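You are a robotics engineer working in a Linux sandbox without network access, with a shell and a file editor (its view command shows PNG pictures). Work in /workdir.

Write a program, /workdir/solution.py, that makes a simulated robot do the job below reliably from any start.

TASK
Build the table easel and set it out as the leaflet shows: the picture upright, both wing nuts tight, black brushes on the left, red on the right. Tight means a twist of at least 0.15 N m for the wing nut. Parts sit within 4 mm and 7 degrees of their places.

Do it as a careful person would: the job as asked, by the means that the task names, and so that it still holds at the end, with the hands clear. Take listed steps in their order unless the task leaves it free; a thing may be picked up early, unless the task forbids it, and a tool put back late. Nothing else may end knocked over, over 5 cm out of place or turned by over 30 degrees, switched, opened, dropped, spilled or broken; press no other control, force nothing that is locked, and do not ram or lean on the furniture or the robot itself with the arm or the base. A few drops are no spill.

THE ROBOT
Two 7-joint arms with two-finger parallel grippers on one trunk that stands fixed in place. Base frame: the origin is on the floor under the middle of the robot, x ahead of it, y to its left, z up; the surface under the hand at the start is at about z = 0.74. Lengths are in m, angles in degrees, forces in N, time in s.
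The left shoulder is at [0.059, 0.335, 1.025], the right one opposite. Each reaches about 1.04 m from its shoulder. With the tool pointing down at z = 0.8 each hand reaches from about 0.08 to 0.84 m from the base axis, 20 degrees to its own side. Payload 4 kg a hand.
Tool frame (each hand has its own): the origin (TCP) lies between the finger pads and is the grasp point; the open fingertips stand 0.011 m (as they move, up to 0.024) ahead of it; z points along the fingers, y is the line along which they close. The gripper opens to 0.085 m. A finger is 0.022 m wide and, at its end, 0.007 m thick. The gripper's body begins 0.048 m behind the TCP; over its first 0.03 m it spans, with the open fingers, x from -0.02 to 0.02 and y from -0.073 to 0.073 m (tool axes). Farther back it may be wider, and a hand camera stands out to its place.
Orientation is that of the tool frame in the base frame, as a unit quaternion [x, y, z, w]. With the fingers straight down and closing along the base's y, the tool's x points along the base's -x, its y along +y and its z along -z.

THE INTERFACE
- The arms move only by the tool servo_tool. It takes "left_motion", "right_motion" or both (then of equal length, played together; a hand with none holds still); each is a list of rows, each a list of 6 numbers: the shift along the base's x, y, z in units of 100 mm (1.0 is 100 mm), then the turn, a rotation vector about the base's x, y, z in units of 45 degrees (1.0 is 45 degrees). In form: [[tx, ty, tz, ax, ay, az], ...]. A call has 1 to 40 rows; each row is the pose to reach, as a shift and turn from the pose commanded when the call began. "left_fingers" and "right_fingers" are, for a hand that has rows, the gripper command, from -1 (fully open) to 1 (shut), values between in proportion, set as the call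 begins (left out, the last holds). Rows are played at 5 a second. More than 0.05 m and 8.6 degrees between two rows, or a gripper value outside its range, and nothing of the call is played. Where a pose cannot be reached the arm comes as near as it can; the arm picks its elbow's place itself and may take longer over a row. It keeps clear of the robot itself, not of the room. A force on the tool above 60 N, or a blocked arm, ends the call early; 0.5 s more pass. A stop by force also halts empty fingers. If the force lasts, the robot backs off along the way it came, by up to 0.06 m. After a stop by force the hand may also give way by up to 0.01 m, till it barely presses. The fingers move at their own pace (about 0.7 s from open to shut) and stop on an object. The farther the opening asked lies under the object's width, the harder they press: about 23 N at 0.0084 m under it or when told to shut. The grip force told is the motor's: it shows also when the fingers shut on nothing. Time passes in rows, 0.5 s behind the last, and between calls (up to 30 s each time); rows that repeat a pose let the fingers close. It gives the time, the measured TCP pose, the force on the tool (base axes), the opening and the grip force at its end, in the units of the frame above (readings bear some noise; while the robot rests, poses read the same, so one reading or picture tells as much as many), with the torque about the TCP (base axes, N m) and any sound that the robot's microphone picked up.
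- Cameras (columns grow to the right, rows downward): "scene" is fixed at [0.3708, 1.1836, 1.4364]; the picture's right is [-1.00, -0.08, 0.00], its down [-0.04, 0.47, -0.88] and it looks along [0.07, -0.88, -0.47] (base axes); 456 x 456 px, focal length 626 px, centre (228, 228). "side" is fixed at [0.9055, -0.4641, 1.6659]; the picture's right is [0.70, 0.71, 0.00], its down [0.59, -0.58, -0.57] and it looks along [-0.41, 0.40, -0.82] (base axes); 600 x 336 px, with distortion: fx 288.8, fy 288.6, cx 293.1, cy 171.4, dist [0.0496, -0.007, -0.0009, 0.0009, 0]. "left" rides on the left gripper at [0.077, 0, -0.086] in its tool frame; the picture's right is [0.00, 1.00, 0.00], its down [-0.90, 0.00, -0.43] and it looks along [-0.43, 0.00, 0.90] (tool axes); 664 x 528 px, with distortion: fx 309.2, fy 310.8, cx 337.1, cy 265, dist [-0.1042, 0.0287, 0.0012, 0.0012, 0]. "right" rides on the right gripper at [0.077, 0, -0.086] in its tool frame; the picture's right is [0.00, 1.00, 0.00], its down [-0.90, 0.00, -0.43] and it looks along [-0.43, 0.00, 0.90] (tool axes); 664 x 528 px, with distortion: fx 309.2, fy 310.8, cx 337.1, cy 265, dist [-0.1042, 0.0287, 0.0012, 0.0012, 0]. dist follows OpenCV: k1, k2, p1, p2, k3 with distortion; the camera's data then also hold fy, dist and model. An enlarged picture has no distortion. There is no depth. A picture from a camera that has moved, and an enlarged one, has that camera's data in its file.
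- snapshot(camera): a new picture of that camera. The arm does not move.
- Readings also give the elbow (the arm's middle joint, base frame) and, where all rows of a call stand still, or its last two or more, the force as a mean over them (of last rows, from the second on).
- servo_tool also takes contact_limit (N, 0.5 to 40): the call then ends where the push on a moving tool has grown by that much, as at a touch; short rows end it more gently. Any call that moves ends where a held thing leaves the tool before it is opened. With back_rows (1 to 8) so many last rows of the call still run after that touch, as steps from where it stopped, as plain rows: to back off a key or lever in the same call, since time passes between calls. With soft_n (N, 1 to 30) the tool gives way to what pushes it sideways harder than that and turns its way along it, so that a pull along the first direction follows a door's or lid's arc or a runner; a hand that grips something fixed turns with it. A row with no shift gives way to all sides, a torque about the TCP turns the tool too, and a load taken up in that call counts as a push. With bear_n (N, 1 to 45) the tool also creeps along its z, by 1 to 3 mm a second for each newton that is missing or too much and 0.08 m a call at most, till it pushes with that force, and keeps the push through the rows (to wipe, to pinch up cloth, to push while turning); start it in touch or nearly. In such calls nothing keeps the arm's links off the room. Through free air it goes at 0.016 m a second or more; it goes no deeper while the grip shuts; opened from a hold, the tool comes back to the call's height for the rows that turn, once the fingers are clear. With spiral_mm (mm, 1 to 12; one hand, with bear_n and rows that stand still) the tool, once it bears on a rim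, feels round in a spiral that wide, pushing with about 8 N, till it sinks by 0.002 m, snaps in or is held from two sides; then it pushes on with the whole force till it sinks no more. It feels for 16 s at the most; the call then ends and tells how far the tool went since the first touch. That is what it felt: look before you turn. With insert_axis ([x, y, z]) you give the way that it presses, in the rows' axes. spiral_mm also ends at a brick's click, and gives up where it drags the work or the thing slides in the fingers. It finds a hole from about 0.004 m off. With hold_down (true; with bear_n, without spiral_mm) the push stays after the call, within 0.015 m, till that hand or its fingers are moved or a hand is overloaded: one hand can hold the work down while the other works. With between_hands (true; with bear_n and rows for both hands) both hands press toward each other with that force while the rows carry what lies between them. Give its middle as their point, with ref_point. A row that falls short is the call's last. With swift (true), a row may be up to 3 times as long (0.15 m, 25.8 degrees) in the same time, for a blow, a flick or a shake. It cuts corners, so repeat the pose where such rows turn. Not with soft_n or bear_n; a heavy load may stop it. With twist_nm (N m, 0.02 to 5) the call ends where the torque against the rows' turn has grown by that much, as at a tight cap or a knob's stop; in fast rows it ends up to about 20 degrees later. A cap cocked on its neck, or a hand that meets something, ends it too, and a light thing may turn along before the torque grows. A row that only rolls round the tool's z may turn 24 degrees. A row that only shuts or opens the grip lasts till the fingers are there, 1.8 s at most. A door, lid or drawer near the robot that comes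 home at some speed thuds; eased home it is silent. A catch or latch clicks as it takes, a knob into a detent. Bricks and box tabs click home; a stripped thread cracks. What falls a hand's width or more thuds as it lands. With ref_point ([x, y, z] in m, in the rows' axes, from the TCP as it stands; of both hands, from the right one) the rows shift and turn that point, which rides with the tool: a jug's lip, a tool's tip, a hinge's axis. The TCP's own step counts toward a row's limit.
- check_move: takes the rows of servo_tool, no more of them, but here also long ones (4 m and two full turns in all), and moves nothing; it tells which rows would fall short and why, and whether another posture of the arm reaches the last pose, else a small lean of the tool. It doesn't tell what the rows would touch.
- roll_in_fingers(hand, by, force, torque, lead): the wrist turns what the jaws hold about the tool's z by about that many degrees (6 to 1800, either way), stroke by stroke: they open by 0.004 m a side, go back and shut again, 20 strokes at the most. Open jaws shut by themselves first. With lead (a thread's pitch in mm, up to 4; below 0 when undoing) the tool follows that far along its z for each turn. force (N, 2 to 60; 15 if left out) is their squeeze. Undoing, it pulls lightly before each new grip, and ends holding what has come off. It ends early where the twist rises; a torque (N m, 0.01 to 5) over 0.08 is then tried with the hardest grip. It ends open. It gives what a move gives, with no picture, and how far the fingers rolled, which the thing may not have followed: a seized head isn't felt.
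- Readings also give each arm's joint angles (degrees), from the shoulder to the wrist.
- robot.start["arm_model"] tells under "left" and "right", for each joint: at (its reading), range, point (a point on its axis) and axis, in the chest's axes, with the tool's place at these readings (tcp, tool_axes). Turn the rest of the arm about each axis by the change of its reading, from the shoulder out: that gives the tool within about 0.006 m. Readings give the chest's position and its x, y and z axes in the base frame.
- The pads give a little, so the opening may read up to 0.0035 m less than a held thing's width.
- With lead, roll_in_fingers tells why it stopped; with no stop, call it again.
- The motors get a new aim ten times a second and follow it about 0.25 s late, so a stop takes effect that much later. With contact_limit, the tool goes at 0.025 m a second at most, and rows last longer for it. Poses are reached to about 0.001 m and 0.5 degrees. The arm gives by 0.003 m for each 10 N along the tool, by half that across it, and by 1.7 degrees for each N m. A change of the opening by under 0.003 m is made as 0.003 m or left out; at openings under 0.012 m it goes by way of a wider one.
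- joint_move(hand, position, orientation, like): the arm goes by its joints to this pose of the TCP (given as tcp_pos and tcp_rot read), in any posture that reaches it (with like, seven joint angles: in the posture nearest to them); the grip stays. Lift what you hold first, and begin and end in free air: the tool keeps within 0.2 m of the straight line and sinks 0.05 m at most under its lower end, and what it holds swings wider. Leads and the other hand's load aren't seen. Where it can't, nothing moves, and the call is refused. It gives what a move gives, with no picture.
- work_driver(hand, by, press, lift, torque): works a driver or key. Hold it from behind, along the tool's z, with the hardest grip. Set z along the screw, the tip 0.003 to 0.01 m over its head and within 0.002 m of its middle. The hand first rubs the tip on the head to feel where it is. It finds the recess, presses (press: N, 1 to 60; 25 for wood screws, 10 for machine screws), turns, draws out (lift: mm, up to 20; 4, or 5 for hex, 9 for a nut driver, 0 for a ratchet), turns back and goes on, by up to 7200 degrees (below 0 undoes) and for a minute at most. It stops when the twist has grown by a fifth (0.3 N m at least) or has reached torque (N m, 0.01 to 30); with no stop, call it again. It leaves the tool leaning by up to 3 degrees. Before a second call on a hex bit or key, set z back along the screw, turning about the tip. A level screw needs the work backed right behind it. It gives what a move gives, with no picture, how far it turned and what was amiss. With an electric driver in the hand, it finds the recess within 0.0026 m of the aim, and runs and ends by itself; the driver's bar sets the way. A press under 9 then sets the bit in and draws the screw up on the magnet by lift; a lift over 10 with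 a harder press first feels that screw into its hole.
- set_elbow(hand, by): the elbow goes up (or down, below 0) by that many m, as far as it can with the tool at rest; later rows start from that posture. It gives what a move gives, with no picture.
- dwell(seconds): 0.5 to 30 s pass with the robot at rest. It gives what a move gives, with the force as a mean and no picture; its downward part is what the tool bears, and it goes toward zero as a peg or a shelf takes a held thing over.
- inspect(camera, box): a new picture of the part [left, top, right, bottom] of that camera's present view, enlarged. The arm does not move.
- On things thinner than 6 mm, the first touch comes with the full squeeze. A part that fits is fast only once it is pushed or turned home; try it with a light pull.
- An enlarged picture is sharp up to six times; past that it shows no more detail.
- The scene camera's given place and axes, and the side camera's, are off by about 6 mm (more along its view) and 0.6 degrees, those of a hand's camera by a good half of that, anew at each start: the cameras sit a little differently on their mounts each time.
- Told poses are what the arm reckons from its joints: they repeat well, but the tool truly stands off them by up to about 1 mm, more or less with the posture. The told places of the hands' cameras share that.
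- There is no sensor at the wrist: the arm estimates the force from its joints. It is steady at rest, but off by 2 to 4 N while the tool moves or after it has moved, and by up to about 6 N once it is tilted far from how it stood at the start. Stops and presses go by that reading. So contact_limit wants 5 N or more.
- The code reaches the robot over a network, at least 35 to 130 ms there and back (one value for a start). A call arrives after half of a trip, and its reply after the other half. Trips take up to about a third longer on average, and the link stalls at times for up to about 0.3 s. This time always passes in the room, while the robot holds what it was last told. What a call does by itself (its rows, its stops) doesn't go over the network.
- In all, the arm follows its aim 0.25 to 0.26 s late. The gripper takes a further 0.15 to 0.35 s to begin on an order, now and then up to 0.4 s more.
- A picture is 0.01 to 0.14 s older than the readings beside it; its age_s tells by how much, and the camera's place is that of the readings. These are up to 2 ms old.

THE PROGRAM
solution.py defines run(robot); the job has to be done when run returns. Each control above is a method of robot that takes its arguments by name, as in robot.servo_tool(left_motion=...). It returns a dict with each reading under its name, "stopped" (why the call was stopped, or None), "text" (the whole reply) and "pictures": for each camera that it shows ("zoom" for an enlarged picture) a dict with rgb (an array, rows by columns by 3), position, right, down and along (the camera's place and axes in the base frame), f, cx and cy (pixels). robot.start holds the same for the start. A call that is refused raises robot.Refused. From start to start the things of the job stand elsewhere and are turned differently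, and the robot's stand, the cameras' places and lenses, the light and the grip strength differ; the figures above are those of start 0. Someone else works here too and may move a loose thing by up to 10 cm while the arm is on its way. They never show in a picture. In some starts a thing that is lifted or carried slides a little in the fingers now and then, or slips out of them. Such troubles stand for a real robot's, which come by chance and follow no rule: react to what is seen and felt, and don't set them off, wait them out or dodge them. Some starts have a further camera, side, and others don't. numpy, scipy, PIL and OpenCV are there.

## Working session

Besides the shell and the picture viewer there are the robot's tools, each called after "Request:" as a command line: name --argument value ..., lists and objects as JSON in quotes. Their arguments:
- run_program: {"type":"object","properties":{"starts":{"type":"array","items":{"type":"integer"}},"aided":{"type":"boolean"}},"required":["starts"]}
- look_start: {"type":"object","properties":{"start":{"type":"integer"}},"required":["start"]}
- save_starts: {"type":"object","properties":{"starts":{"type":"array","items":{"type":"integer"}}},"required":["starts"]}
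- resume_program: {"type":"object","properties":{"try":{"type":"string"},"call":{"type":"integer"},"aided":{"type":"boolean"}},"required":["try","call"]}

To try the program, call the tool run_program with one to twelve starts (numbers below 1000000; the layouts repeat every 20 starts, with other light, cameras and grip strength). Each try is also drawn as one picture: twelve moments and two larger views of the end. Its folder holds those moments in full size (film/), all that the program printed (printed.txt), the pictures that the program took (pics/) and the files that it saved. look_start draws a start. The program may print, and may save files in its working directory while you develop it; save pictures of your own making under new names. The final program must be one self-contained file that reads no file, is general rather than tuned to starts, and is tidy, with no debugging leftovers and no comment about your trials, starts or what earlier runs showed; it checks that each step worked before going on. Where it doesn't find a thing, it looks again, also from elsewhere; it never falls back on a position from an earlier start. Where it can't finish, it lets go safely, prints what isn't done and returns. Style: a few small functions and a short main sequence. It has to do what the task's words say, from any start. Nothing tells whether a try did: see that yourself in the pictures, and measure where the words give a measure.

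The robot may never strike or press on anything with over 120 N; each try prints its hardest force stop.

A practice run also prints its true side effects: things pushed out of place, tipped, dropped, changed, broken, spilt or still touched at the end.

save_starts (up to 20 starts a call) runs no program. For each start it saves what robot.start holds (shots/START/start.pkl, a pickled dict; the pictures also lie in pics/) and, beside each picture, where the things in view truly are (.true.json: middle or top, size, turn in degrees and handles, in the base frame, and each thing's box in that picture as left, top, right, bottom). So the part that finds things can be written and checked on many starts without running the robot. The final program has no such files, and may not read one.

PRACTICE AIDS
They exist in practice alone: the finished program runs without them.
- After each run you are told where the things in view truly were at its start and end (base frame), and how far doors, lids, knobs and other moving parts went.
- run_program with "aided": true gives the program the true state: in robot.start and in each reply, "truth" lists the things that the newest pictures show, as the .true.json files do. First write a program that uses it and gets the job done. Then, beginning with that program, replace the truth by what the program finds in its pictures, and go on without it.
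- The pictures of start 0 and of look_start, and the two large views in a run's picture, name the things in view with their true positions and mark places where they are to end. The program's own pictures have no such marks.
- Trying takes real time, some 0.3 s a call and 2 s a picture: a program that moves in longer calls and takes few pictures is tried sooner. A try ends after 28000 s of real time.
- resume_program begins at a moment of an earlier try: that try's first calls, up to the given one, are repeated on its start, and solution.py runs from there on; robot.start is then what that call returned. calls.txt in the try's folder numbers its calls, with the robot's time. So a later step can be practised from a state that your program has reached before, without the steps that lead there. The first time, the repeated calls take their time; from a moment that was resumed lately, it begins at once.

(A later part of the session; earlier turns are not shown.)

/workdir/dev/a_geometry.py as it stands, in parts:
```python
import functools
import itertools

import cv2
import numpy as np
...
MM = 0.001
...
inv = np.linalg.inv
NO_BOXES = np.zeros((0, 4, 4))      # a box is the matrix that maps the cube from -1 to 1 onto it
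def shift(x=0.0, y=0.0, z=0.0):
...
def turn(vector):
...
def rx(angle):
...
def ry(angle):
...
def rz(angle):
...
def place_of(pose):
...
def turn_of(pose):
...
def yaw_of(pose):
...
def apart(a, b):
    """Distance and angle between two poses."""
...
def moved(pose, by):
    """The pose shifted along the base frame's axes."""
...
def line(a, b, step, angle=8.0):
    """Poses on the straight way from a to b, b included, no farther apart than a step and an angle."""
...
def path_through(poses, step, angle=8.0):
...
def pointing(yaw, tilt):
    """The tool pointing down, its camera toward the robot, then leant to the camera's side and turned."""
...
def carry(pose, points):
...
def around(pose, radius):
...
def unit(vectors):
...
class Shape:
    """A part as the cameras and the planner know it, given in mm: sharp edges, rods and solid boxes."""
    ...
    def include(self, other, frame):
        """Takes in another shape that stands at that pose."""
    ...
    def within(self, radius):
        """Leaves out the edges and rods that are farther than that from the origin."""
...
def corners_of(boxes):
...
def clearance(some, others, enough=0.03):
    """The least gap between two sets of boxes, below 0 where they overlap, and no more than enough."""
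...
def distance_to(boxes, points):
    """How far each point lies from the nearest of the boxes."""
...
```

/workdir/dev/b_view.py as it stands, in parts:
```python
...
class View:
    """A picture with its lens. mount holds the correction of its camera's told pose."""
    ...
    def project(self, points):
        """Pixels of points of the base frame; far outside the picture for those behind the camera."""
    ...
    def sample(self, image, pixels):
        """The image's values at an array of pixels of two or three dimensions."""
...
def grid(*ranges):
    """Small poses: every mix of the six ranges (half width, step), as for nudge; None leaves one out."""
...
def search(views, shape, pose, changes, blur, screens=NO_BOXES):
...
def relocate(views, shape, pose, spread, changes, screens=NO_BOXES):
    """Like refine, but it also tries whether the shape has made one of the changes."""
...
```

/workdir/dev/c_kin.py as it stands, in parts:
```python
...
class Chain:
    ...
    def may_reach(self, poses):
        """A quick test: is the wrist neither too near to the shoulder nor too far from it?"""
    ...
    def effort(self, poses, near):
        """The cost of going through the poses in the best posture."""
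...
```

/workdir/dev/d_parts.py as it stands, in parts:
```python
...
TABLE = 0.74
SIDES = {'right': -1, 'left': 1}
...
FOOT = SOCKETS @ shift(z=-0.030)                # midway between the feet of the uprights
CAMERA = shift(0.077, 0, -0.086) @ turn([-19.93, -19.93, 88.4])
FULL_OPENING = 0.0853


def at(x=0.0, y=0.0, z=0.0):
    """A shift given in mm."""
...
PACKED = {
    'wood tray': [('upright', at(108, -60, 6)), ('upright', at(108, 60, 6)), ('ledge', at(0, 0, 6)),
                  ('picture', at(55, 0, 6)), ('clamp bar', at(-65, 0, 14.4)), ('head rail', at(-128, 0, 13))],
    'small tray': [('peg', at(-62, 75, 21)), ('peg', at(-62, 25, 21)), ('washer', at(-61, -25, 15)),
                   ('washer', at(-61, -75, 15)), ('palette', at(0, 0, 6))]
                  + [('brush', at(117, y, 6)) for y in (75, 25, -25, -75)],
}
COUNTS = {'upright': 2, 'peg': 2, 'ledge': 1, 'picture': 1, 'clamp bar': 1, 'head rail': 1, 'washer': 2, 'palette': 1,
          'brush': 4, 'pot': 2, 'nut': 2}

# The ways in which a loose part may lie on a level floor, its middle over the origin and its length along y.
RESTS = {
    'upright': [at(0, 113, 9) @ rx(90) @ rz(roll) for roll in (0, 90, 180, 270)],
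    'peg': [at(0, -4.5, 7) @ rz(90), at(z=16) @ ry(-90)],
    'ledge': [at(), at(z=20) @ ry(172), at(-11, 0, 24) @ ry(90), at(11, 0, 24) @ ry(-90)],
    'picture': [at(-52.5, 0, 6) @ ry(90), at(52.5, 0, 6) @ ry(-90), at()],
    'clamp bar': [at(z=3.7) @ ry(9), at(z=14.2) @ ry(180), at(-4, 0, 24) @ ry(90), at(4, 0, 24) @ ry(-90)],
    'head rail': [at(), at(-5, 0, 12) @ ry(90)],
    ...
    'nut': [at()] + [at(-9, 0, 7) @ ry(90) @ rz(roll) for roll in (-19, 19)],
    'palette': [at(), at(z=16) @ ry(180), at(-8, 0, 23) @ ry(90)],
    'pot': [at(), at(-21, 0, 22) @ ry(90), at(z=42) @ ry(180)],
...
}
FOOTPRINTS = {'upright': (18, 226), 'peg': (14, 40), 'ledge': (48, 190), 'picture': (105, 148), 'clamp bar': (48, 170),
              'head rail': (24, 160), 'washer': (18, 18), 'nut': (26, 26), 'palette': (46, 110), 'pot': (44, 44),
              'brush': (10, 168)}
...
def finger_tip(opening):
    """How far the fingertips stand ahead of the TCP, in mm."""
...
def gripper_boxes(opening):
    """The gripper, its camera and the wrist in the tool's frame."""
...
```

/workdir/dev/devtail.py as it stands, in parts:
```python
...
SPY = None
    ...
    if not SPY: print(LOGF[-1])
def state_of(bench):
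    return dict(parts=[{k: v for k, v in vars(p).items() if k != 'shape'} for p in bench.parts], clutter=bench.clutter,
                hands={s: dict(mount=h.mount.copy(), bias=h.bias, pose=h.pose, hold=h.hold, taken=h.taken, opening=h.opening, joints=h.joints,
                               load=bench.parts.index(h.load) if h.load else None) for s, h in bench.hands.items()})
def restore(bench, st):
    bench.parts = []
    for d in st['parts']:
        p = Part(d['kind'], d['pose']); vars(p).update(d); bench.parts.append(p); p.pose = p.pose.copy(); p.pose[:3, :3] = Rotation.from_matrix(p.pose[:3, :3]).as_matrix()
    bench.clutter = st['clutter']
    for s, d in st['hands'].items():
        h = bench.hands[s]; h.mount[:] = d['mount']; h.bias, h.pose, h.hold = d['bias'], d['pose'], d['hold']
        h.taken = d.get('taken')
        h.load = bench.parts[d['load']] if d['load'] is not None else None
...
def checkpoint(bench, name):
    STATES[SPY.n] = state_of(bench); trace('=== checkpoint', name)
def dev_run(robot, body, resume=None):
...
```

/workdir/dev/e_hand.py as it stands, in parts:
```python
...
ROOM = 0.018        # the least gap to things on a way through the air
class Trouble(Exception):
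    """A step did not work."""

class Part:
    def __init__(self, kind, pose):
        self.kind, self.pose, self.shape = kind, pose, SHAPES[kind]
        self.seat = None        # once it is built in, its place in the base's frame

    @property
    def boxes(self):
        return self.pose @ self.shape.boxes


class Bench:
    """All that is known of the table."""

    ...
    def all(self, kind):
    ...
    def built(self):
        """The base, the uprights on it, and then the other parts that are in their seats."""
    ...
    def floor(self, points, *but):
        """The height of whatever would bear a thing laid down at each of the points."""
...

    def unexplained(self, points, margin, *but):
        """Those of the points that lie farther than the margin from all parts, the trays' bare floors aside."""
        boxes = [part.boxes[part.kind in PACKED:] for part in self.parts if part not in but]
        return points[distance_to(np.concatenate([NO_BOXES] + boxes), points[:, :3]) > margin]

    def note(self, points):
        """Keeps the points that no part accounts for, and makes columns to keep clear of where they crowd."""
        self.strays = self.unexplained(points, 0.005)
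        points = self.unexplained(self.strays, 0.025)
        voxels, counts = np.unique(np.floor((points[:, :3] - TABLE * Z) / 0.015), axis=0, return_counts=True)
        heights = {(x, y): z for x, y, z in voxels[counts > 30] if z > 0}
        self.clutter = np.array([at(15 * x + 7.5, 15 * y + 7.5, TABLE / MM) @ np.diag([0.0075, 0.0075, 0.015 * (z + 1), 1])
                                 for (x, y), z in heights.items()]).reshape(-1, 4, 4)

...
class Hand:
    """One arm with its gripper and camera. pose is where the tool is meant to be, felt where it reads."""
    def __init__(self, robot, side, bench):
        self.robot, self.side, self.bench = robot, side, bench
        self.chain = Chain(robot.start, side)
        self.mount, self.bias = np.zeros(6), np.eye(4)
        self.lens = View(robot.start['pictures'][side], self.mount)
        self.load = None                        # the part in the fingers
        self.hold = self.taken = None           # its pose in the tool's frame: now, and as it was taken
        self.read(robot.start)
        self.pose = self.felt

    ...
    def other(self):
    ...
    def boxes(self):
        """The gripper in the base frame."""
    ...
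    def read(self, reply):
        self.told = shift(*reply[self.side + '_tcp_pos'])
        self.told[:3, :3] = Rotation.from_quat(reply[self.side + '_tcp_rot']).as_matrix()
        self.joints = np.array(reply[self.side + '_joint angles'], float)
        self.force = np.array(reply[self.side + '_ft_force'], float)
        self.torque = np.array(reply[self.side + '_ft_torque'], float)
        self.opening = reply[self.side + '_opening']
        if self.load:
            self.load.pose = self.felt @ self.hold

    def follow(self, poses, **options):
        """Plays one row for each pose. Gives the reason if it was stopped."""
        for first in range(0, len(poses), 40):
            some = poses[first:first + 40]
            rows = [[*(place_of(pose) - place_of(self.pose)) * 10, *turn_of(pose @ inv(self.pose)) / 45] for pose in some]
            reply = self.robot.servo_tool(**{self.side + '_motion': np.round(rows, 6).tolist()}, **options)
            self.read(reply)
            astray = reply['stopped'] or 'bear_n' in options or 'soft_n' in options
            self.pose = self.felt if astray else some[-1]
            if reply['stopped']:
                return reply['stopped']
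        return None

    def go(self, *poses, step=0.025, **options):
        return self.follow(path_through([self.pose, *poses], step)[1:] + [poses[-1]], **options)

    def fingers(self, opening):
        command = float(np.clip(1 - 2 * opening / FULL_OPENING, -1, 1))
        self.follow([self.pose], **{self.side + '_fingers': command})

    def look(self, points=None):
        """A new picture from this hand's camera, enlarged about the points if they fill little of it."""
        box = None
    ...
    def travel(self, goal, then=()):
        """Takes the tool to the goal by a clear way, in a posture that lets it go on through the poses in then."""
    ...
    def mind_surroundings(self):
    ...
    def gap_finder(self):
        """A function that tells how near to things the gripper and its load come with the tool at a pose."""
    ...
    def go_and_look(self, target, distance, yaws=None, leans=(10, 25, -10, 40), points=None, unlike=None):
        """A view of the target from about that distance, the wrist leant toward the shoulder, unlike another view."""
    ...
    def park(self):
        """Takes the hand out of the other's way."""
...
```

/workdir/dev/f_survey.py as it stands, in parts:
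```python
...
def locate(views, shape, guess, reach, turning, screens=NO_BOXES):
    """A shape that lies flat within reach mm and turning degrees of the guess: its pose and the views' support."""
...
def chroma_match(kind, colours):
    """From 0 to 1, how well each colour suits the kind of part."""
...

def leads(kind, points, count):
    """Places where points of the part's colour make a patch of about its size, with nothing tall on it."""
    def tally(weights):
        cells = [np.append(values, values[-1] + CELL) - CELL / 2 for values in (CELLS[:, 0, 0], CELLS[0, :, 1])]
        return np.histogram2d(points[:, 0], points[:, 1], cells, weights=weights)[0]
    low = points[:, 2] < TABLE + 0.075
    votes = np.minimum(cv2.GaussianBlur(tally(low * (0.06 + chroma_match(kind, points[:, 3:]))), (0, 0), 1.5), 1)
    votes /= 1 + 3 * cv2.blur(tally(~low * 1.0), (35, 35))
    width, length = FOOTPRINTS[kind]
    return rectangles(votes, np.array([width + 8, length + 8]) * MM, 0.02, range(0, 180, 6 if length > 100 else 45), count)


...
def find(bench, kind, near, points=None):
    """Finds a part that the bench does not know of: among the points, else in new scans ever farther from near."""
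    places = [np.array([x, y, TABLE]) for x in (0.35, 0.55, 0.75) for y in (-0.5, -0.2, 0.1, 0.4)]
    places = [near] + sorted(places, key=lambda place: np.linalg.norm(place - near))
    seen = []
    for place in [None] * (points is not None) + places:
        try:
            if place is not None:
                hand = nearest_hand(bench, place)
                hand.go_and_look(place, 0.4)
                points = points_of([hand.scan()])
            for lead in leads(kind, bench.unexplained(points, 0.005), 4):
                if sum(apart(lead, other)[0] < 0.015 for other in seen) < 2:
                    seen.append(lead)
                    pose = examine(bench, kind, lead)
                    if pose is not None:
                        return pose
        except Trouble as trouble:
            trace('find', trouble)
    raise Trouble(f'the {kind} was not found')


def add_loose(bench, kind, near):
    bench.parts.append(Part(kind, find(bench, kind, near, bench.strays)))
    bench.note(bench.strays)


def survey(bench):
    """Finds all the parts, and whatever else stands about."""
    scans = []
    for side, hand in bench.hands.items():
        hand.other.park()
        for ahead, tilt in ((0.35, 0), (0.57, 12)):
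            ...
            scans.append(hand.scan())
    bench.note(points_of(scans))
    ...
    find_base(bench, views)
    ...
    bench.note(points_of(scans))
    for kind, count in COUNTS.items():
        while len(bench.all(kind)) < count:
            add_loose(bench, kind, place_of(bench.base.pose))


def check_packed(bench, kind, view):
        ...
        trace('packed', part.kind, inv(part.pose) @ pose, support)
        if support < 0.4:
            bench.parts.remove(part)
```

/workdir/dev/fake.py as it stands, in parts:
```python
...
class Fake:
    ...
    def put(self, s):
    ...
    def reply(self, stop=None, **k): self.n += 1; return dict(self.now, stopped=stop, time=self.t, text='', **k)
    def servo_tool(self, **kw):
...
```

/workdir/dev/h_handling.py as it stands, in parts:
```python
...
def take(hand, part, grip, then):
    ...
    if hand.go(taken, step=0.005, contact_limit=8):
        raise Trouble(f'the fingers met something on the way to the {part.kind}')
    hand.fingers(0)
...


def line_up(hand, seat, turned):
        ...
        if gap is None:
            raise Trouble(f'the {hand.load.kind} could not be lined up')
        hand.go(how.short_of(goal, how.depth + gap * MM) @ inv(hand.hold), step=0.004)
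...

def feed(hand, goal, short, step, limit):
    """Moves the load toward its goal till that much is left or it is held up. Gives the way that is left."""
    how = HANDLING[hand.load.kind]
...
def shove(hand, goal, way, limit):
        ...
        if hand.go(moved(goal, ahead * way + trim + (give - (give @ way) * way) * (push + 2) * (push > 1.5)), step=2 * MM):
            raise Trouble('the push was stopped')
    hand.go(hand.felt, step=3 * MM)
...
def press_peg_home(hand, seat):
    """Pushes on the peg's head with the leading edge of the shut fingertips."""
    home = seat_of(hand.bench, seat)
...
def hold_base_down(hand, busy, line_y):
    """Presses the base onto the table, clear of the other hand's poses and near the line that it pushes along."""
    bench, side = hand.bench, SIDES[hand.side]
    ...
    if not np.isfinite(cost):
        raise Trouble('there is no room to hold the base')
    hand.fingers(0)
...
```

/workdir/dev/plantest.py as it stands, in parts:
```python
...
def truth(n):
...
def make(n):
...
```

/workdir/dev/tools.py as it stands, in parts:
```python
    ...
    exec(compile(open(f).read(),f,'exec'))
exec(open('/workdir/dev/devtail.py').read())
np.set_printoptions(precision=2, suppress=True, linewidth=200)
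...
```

View /tmp/a.png

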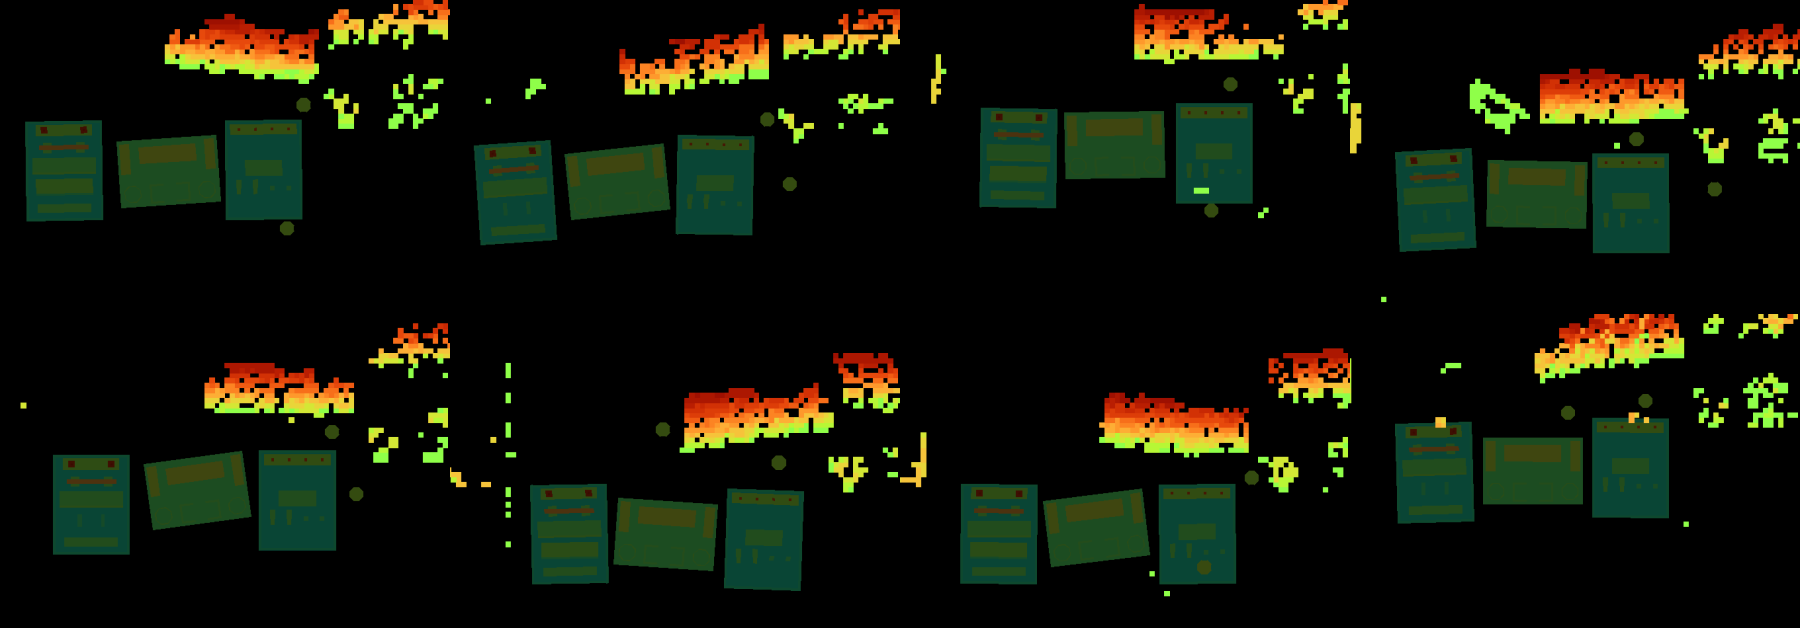

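```bash
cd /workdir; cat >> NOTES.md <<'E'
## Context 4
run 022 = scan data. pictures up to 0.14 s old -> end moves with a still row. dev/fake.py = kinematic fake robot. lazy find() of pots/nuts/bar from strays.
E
cat > dev/g_grips.py <<'E'


# ----------------------------------------------------------------------------------------------
# Choosing grips
# ----------------------------------------------------------------------------------------------
READY = 0.06        # how far the fingers stand back from a part before they take it


class Grip:
    """The tool's pose in a part's frame. The pads lie about the frame's origin and reach under mm below it."""

    def __init__(self, frame, tilt, width, under, cost=0.0, play=14):
        sine, cosine = np.sin(np.radians(max(abs(tilt), 0.01))), np.cos(np.radians(tilt))
        behind = under * sine / cosine
        ahead = min(under * cosine / sine, 22 / cosine - behind)
        way = 1 if tilt >= 0 else -1
        corner = frame @ at(way * (behind - ahead) / 2, 0, -under)
        self.pose = corner @ pointing(0, tilt) @ at(-11 * way, 0, -finger_tip(width * MM))
        self.width, self.open, self.cost = width * MM, (width + play) * MM, cost


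class Goal:
    """Where a part is to be put. It hovers before the mouth, goes in along the way by depth, and is let go drop short."""

    def __init__(self, pose, way=-Z, depth=0.0, drop=0.0, hover=0.02, cost=0.0, turned=None):
        self.pose, self.way, self.depth, self.drop, self.hover = pose, way, depth, drop, hover
        self.cost, self.turned = cost, turned

    def short(self, distance):
        return moved(self.pose, -distance * self.way)


class Handling:
    """How a kind of part is handled, in mm and in its own frame.

    grips serve while it stands upright, pinches (point, axis and width) however it lies. It is lifted by lift
    and taken home by step. turns are the poses, from its seat, in which it may be put in. The hand steps aside by
    peek for a view of a seat that the part hides."""

    def __init__(self, grips, pinches, lift, step, turns=(np.eye(4),), drop=0, hover=12, peek=0):
        self.grips, self.pinches, self.turns = grips, pinches, turns
        self.lift, self.drop, self.hover, self.peek = lift * MM, drop * MM, hover * MM, peek * MM
        self.way, self.depth = unit(step), np.linalg.norm(step) * MM

    def goal(self, seat, turned):
        pose = seat @ turned
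        return Goal(pose, pose[:3, :3] @ self.way, self.depth, self.drop, self.hover, turned=turned)


def slat_grips(width, height, unders, end, middle=True, play=10):
    """Across a slat, at its middle or, leaning outward, at either end."""
    grips = [Grip(at(z=height) @ rz(yaw), tilt, width, under, abs(tilt) / 60 - under / 30, play)
             for yaw in (-90, 90) for tilt in (0, -20, 20, -35, 35) for under in unders if middle]
    return grips + [Grip(at(0, side * end, height) @ rz(-90 * side * np.sign(tilt)), tilt, width, under,
                         0.5 + abs(tilt) / 100 - under / 30 + (tilt < 0), play)
                    for side in (-1, 1) for tilt in (38, 48, 58, -55, -62) for under in unders]


def slat_pinches(width, thickness):
    return [((0, y, thickness / 2), axis, size) for y in (0, -35, 35) for axis, size in ((X, width), (Z, thickness))]


ROUND = range(-180, 180, 30)
SPINS = [rz(angle) for angle in ROUND]
HANDLING = {
    'upright': Handling([Grip(at(z=height) @ rz(yaw), tilt, 18, 14, abs(tilt - 50) / 40 + height / 200 + abs(yaw) / 200, 20)
                         for height in (125, 145, 170) for tilt in (25, 34, 42, 50, 58) for yaw in (0, -90, 90)],
                        [((0, 0, z), axis, 18) for z in (125, 150) for axis in (X, Y)], 45, (0, 0, -30)),
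    'peg': Handling([Grip(at(-18) @ rx(roll), tilt, 14, 8, abs(tilt - 40) / 60 + abs(roll) / 40, 10)
                     for tilt in (15, 24, 33, 42) for roll in (0, -20, 20)],
                    [((x, 0, 0), Y, 14) for x in (-16, -8)], 25, (26, 0, 0), [rx(angle) for angle in range(-60, 61, 15)]),
    'ledge': Handling(slat_grips(48, 9, (7.5,), 82, middle=False, play=6), slat_pinches(48, 16), 40, (0, 0, -148), hover=34),
    'picture': Handling([Grip(at(0, y, 95) @ rz(yaw), tilt, 12, 10, abs(tilt) / 60 + abs(y) / 60, 12)
                         for yaw in (-90, 90) for tilt in (0, -15, 15, -28, 28) for y in (0, -22, 22)],
                        [((0, y, z), X, 12) for y, z in ((0, 93), (0, 12), (-62, 60), (62, 60))],
                        45, (0, 0, -12), [at(-6) @ ry(-lean) @ at(6) for lean in (1, 5, 9)]),
    'clamp bar': Handling(slat_grips(48, 7, (5.5, 11), 70), slat_pinches(48, 14), 35, (0, 0, -27), hover=41),
    'head rail': Handling(slat_grips(24, 5, (3.5, 9), 62), slat_pinches(24, 10), 30, (0, 0, -21)),
    'washer': Handling([Grip(at(z=1) @ rz(yaw), tilt, 18, 3.5, abs(tilt) / 60, 10)
                        for yaw in ROUND for tilt in (0, -20, 20, -35, 35)],
                       [((0, 0, 1), spin[:3, 0], 18) for spin in SPINS[:6]], 25, (0, 0, -11), SPINS, drop=3.5, peek=24),
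    'nut': Handling([Grip(at(z=7) @ rz(yaw), tilt, 14, 4.5, abs(tilt) / 30, 10)
                     for yaw in (-90, 90) for tilt in (0, -10, 10, -20, 20)],
                    [((0, 0, 15), Y, 32), ((0, 0, 9), Z, 18)], 25, (0, 0, -9), SPINS, drop=9, peek=24),
    'palette': Handling([Grip(at(z=9) @ rz(yaw), tilt, 46, 6, abs(tilt) / 60, 10)
                         for yaw in (-90, 90) for tilt in (0, -15, 15, -30, 30)],
                        slat_pinches(46, 16), 30, (0, 0, -6), [rz(0), rz(180)]),
    'pot': Handling([Grip(at(z=30) @ rz(yaw), tilt, 44, 14, abs(tilt) / 80)
                     for yaw in ROUND for tilt in (0, -25, 25, -45, 45)],
                    [((0, 0, 26), axis, 44) for axis in (X, Y)], 50, (0, 0, -10), SPINS),
    'brush': Handling([Grip(at(z=95) @ rz(yaw), tilt, 10.4, 12, abs(tilt - 50) / 40)
                       for yaw in ROUND for tilt in (34, 42, 50, 58)],
                      [((0, 0, z), X, 10.4) for z in (95, 75)], 50, (0, 0, -35), SPINS),
}


def pinch_grips(bench, part):
    """Grips from above, as deep as the floor allows, for those of the part's pinches that lie about level."""
    grips = []
    for point, axis, width in HANDLING[part.kind].pinches:
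        middle, axis = carry(part.pose, np.array(point) * MM), part.pose[:3, :3] @ axis
        if abs(axis[2]) > 0.5 and part.kind != 'picture':
            continue
        if part.kind == 'nut':
            middle, axis = middle - abs(axis[2]) * width * MM / 2 * Z, unit(axis * (1, 1, 0))
        frame = shift(*middle)
        frame[:3, 1:3] = np.c_[axis, unit(Z - axis[2] * axis)]
        frame[:3, 0] = np.cross(frame[:3, 1], frame[:3, 2])
        deepest = min(12, (middle[2] - bench.floor(middle[None], part)[0]) / MM - 0.5)
        grips += [Grip(inv(part.pose) @ frame @ rz(yaw), tilt, width, under, 1.2 + abs(tilt) / 60 - under / 15, 10)
                  for yaw in (0, 180) for tilt in (0, 15, -15, 30, -30, 45, -45, 58, -58)
                  for under in (deepest, deepest - 2, deepest - 4.5) if under > 0.2]
    return grips


def crowding(poses, opening, obstacles):
    """A cost for how near to things the gripper comes on its way through the poses."""
    gripper, poses = gripper_boxes(round(opening, 3)), np.array(path_through(poses, 0.025))[:, None]
    tips = clearance((poses @ gripper[TIPS]).reshape(-1, 4, 4), obstacles, 0.004)
    body = clearance((poses @ np.delete(gripper, TIPS, axis=0)).reshape(-1, 4, 4), obstacles, 0.015) if tips > 0.3 * MM else 0
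    return np.inf if body < 2 * MM else (0.004 - tips) * 100 + (0.015 - body) * 80


def taking(part, grip):
    """The tool's poses before a part, on it, and with the part lifted."""
    taken = part.pose @ grip.pose
    return [taken @ shift(z=-READY), taken, moved(taken, HANDLING[part.kind].lift * Z)]


def placing(goal, grip):
    """The tool's poses with a part before its goal, in it, and after it has been let go."""
    placed = goal.short(goal.drop) @ grip.pose
    return [goal.short(goal.depth + goal.hover) @ grip.pose, placed, placed @ shift(z=-0.04)]


def ways_to_take(bench, part):
    """The grips that there is room for, each with its cost."""
    things, found = bench.things(part), []
    for grip in HANDLING[part.kind].grips * bool(part.pose[2, 2] > 0.9) + pinch_grips(bench, part):
        poses = taking(part, grip)
        if clearance(grip.pose @ gripper_boxes(round(grip.width, 3))[10:], part.shape.boxes) > 2 * MM:
            cost = grip.cost + crowding(poses[1:], grip.width, things)
            cost += np.isfinite(cost) and crowding(poses[:2], grip.open, things)
            found.append((cost + 1.5 * sum(apart(grip.pose, other)[1] < 10 for other in part.failed), grip))
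    return [(cost, grip) for cost, grip in found if np.isfinite(cost)]


def seat_goals(part, seat):
    """A function that gives the part's goals in its seat for a grip."""
    how = HANDLING[part.kind]
    goals = [how.goal(seat, turned) for turned in how.turns]
    for goal in goals:
        goal.cost = apart(goal.pose, part.pose)[1] / 150
    return lambda grip: goals if part.kind != 'nut' or grip in how.grips else []


def free_spots(bench, part):
    """Level places on the base, the trays or the table between them, with room for the part at some turn."""
    lying = np.concatenate([corners_of(other.boxes[:1]) for other in bench.parts if other.kind in (*PACKED, 'base')])
    low, high = lying.min(axis=0) + 0.04, lying.max(axis=0) + (0.1, -0.04, 0)
    width, length = np.array(FOOTPRINTS[part.kind]) * MM / 2 + 0.008
    patch = np.array([(x, y, 0) for x in np.linspace(-width, width, 5) for y in np.linspace(-length, length, 5 + int(length / 0.004))])
    frames = [shift(x, y, TABLE) @ rz(yaw) for x in np.arange(low[0], high[0], 0.015) for y in np.arange(low[1], high[1], 0.015)
              for yaw in ((0,) if length < 0.04 else (0, 90))]
    floors = bench.floor(np.concatenate([carry(frame, patch) for frame in frames]), part).reshape(len(frames), -1)
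    spots = [moved(frame, (floor[0] - TABLE) * Z) for frame, floor in zip(frames, floors) if np.ptp(floor) < 2 * MM]
    room = shift(z=0.054) @ np.diag([width, length, 0.05, 1])
    things, found = bench.things(part), []
    for spot in sorted(spots, key=lambda spot: np.linalg.norm(place_of(spot) - carry(bench.base.pose, -0.05 * X))):
        if len(found) < 8 and all(apart(spot, other)[0] > 0.07 for other in found) and clearance((spot @ room)[None], things) > 0:
            found.append(spot)
    return found


def rest_goals(bench, part, now):
    """A function that gives the goals for setting the part down with a grip, best in a way better than it lies now."""
    spots, rests = free_spots(bench, part), RESTS[part.kind]
    now = np.argmax([rest[2, :3] @ now[2, :3] for rest in rests])
    yaws = ROUND if FOOTPRINTS[part.kind][1] < 64 else (0, 180)

    def goals(grip):
        found = []
        for rank, rest in enumerate(rests):
            down = (rest @ grip.pose)[:3, 2]
            tilt = np.degrees(np.arccos(np.clip(-down[2], -1, 1)))
            lean = np.clip(tilt - 40, 0, LEANS.get(part.kind, 0))
            pose = turn(unit(np.cross(down, -Z)) * lean) @ rest
            lowest = [corners_of(boxes)[:, 2].min() for boxes in (
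                pose @ part.shape.boxes, pose @ grip.pose @ gripper_boxes(round(grip.open, 3))[TIPS])]
            rise = max(lean / 25 * MM - lowest[0], 0.002 - lowest[1]) if lean else max(0, 0.0005 - lowest[1])
            if tilt - lean < 68 and rise + lowest[0] < 0.013:
                cost = rank + 4 * (rank >= now) + (tilt - lean) / 60 + (rise + lowest[0]) * 100
                found += [Goal(spot @ rz(yaw) @ shift(z=rise) @ pose, cost=cost + 0.1 * index, turned=spot @ rz(yaw) @ rest)
                          for index, spot in enumerate(spots) for yaw in yaws]
        return found
    return goals


def plan(bench, part, goals_for, holder=None):
    """The best hand, grip and goal for moving the part, after their cost. The holder, if any, keeps its grip."""
    things, options = bench.things(part), []
    hands = [holder] if holder else bench.hands.values()
    for cost, grip in [(0, holder.grip)] if holder else ways_to_take(bench, part):
        for hand in hands:
            first = [] if holder else taking(part, grip)
            across = max(0, (bench.base.pose[1, 3] - part.pose[1, 3]) * SIDES[hand.side]) * 6
            if holder or hand.chain.may_reach(first):
                options += [(cost + goal.cost + across, hand, grip, goal, first) for goal in goals_for(grip)]
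    best, tries = (np.inf, None, None, None), 0
    for cost, hand, grip, goal, first in sorted(options, key=lambda option: option[0]):
        if cost >= best[0] - 0.2 or tries > (25 if best[0] - cost < 2 else 100):
            break
        last = placing(goal, grip)
        if hand.chain.may_reach(last):
            cost += crowding(last, grip.width + 8 * MM, things)
            if cost < best[0] - 0.2:
                hand.chain.avoid, hand.chain.tops = hand.other.chain.column, bench.tops(part)
                cost += hand.chain.effort(first + last, hand.joints)
                best, tries = min(best, (cost, hand, grip, goal), key=lambda option: option[0]), tries + 1
    trace('plan', part.kind, best[0], tries, *((best[1].side, best[2].pose, best[3].turned) if best[1] else ()))
    return best
E
cat > dev/h_seeing.py <<'E'


# ----------------------------------------------------------------------------------------------
# Keeping track of the parts by eye
# ----------------------------------------------------------------------------------------------
def see_group(bench, views, parts, frame, spread, changes=None, radius=np.inf):
    """Corrects the poses of parts that are one body, from their edges near the frame. Gives the views' support."""
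    shape, screens = Shape(), bench.screens(*parts)
    for part in parts:
        shape.include(part.shape, inv(frame) @ part.pose)
    if changes is None:
        pose, support = refine(views, shape.within(radius), frame, spread, screens=screens)
    else:
        pose, support = relocate(views, shape.within(radius), frame, spread, changes, screens)
    trace('  group', parts[0].kind, len(parts), radius, inv(frame) @ pose, support)
    for part in parts:
        part.pose = pose @ inv(frame) @ part.pose
    return support


def see_lying(bench, part, view):
    """Corrects the pose of a part that lies about where it was last seen. Gives the view's support."""
    turning = min(15, 600 / FOOTPRINTS[part.kind][1])
    return see_group(bench, [view], [part], shift(*part.middle), (2, 2, 0.4, 0.4, 0.4, turning / 2),
                     grid((7, 1), (7, 1), None, None, None, (turning, turning / 3)))


def see_held(hand, view):
    """Corrects how the load sits in the fingers: near how it was taken, unless it has clearly slid."""
    shape, screens = Shape().include(hand.load.shape, hand.taken), hand.bench.screens(hand.load)
    pads = hand.felt @ shift(z=0.012)
    shape = Shape().include(shape, shift(z=-0.012))
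    pose, support = refine([view], shape, pads, (0.7, 0.3, 0.7, 0.3, 0.6, 0.3), (2, 1, 0.7), screens)
    slid, better = pose, support
    for reach, turning, enough in ((6, 8, 0.85), (16, 40, 0.55)):
        if better < enough:
            slid, better = relocate([view], shape, slid, (2, 0.3, 2, 0.3, 3, 0.3),
                                    grid((reach, reach / 8), None, (reach, reach / 8), None, (turning, turning / 16)), screens)
    trace('held', hand.load.kind, inv(pads) @ pose, support, *((inv(pads) @ slid, better) if better > support + 0.04 else ()))
    has_slid = better > max(support + 0.12, 0.6)
    hand.hold = inv(hand.felt) @ (slid if has_slid else pose) @ shift(z=-0.012) @ hand.taken
    if has_slid:
        hand.taken = hand.hold
    hand.load.pose = hand.felt @ hand.hold
    return max(support, better)


def see_easel(bench, view):
    """Corrects the pose of the base and of the uprights, which lean in their sockets. Gives the view's support."""
    base = bench.base
    level = shift(*base.pose[:2, 3], (base.pose[2, 3] + TABLE) / 2) @ rz(yaw_of(base.pose)) @ inv(base.pose)
    for part in bench.built:
        part.pose = level @ part.pose
    support = see_group(bench, [view], bench.built, base.pose, (2, 2, 1, 0.4, 0.4, 0.7))
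    for reach, enough in ((6, 0.7), (24, 0.45)):
        if support < enough:
            support = see_group(bench, [view], bench.built, base.pose, (2, 2, 1, 0.4, 0.4, 0.7),
                                grid((reach, reach / 8), (reach, reach / 8), None, None, None, (reach / 3, reach / 12)))
    rack = [part for part in bench.built[1:] if part.kind == 'upright' or is_on_uprights(part.seat)]
    if any(part.kind == 'head rail' for part in rack):
        see_group(bench, [view], rack, base.pose @ FOOT, (0.4, 0.4, 0.3, 0.4, 0.6, 0.6),
                  grid(None, None, None, (1.2, 0.3), (1.8, 0.3), (2, 1)))
        return support
    rests = [inv(seat_of(bench, part.seat)) @ part.pose for part in rack[2:]]
    for part in rack[:2]:
        socket = base.pose @ part.seat
        lean = turn(np.degrees(np.cross(Z, carry(inv(socket) @ part.pose, 0.2 * Z) / 0.2)))
        guess = socket @ lean @ rz(yaw_of(inv(socket) @ part.pose))
        part.pose, seen = refine([view], part.shape, guess, (0.4, 0.4, 0.3, 0.5, 0.5, 0.5), screens=bench.screens(part))
        trace('  upright', inv(socket) @ part.pose, seen)
    for part, rest in zip(rack[2:], rests):
        part.pose = seat_of(bench, part.seat) @ rest
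    return support


def is_on_uprights(seat):
    local = carry(inv(FOOT), place_of(seat))
    return abs(local[0]) < 0.02 and local[2] > 0.03


def seat_of(bench, seat):
    """Where a seat of the base's frame is now. Those on the uprights lean with the nearest one, or with both."""
    uprights = [part for part in bench.all('upright') if part.seat is not None and part.seat[1, 3] * seat[1, 3] > -1e-4]
    if not is_on_uprights(seat):
        return bench.base.pose @ seat
    tops = [carry(part.pose, 0.2 * Z) for part in sorted(uprights, key=lambda part: part.seat[1, 3])]
    up = unit(sum(part.pose[:3, 2] for part in uprights))
    ahead = unit(np.cross(tops[1] - tops[0] if len(tops) == 2 else bench.base.pose[:3, 1], up))
    rack = shift(*np.mean([place_of(part.pose) for part in uprights], axis=0))
    rack[:3, :3] = np.c_[ahead, np.cross(up, ahead), up]
    return rack @ shift(y=-np.mean([part.seat[1, 3] for part in uprights])) @ inv(FOOT) @ seat


def find_easel(hand):
    """Looks at the whole easel, and searches for it if it has been moved."""
    bench, base = hand.bench, hand.bench.base
    view = hand.go_and_look(carry(base.pose, (0, 0, 0.05)), 0.42)
    if see_easel(bench, view) < 0.5:
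        guess = search([view], base.shape, base.pose, grid((110, 4), (110, 4), None, None, None, (30, 3)), 4)[0]
        change = locate([view], base.shape, guess, 6, 3)[0] @ inv(base.pose)
        for part in bench.built:
            part.pose = change @ part.pose
        if see_easel(bench, view) < 0.4:
            raise Trouble('the easel is not to be seen')
E
git mv dev/h_handling.py dev/i_handling.py 2>/dev/null || mv dev/h_handling.py /tmp/old_handling.py
cat > dev/i_handling.py <<'E'


# ----------------------------------------------------------------------------------------------
# Taking a part and putting it in its seat
# ----------------------------------------------------------------------------------------------
PECKS = [(0, 0)] + [(radius * np.cos(angle), radius * np.sin(angle))
                    for radius in (1.2, 2.4) for angle in np.radians((0, 180, 60, 240, 120, 300)) + radius]


def take(hand, part, grip, then):
    """Takes the part with that grip and lifts it, in a posture that lets the tool go on through the poses in then."""
    hand.other.park()
    hand.fingers(grip.open)
    ready, *later = taking(part, grip)
    hand.travel(ready, later + then)
    if see_lying(hand.bench, part, hand.look(np.r_[corners_of(part.boxes), around(shift(*part.middle), 0.02)])) < 0.45:
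        raise Lost(part)
    part.failed.append(grip.pose)
    ready, taken, lifted = taking(part, grip)
    hand.go(taken @ shift(z=-0.03))
    if hand.go(taken, step=0.005, contact_limit=8) and apart(hand.felt, taken)[0] > 2.5 * MM:
        raise Trouble(f'the fingers met something on the way to the {part.kind}')
    hand.fingers(0)
    trace('gripped', hand.opening * 1000, grip.width * 1000, hand.force)
    if not -3 * MM < hand.opening - grip.width < 2.5 * MM:
        hand.fingers(max(grip.open, hand.opening + 0.006))
        raise Lost(part)
    off = inv(hand.felt) @ taken
    hand.pick_up(part, grip, shift(*place_of(off) * (1, 0, 1)) @ ry(turn_of(off)[1]) @ inv(grip.pose))
    hand.go(lifted, step=0.008)
    see_held(hand, hand.look(np.r_[corners_of(part.boxes), around(hand.felt, 0.015)]))
    part.failed.pop()


def line_up(hand, seat, turned, first):
    """Brings the load up to the mouth of its seat, correcting by eye as it goes. Gives its goal."""
    bench, how = hand.bench, HANDLING[hand.load.kind]
    views = [hand.look()]
    see_held(hand, views[0])
    if see_easel(bench, views[0]) < 0.25 and first:
        raise Trouble('the easel is not where it was')
    if how.peek:
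        hand.go(moved(hand.pose @ shift(x=-how.peek), 0.012 * Z), step=0.008)
        views.append(hand.look(around(how.goal(seat_of(bench, seat), turned).short(how.depth), 0.03)))
    for gap in (7, 3.5, 7, 3.5, 7, 3.5, None):
        mouth = how.goal(seat_of(bench, seat), np.eye(4)).short(how.depth)
        see_group(bench, views[:2] + views[2:][-1:], bench.built, mouth, (1.5, 1.5, 1, 0.3, 0.3, 0.4), radius=0.085)
        goal = how.goal(seat_of(bench, seat), turned)
        off = place_of(goal.pose) - place_of(hand.load.pose)
        trace('off', inv(goal.pose) @ hand.load.pose)
        if (off @ goal.way < how.depth + 5 * MM and np.linalg.norm(np.cross(off, goal.way)) < 1.3 * MM
                and apart(goal.pose, hand.load.pose)[1] < 1.2):
            return goal
        if gap is None:
            raise Trouble(f'the {hand.load.kind} could not be lined up')
        left = max(off @ goal.way - 0.004, how.depth + gap * MM)
        hand.go(*[goal.short(distance) @ inv(hand.hold) for distance in (left, how.depth + gap * MM)], step=0.004)
        views.append(hand.look(np.concatenate([corners_of(hand.load.boxes), around(mouth, 0.025)])))
        see_held(hand, views[-1])


def way_left(hand, goal):
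    return (place_of(goal.pose) - place_of(hand.load.pose)) @ goal.way


def feed(hand, goal, short, step, limit):
    """Moves the load toward its goal till that much is left or it is held up. Gives the way that is left."""
    left = way_left(hand, goal)
    for _ in range(6):
        poses = [goal.short(distance) @ inv(hand.hold) for distance in (max(left - 1.5 * MM, short), short)]
        stop = hand.go(*poses, step=step, contact_limit=limit)
        before, left = left, way_left(hand, goal)
        trace('feed', left * 1000, stop and 'stop', hand.force @ goal.pose[:3, :3], inv(goal.pose) @ hand.load.pose)
        if not stop or left < max(short, 0) + 1.5 * MM or left > before - 1.5 * MM:
            break
    return left


def shove(hand, pose, way, limit):
    """Pushes the tool along the way to the pose with up to limit N, making up for the arm's give. Then it eases off."""
    calm, trim = hand.force, np.zeros(3)
    give = hand.chain.give(hand.joints, way)
    for _ in range(40):
        error = place_of(pose) - place_of(hand.felt)
        left, push = error @ way, (calm - hand.force) @ way
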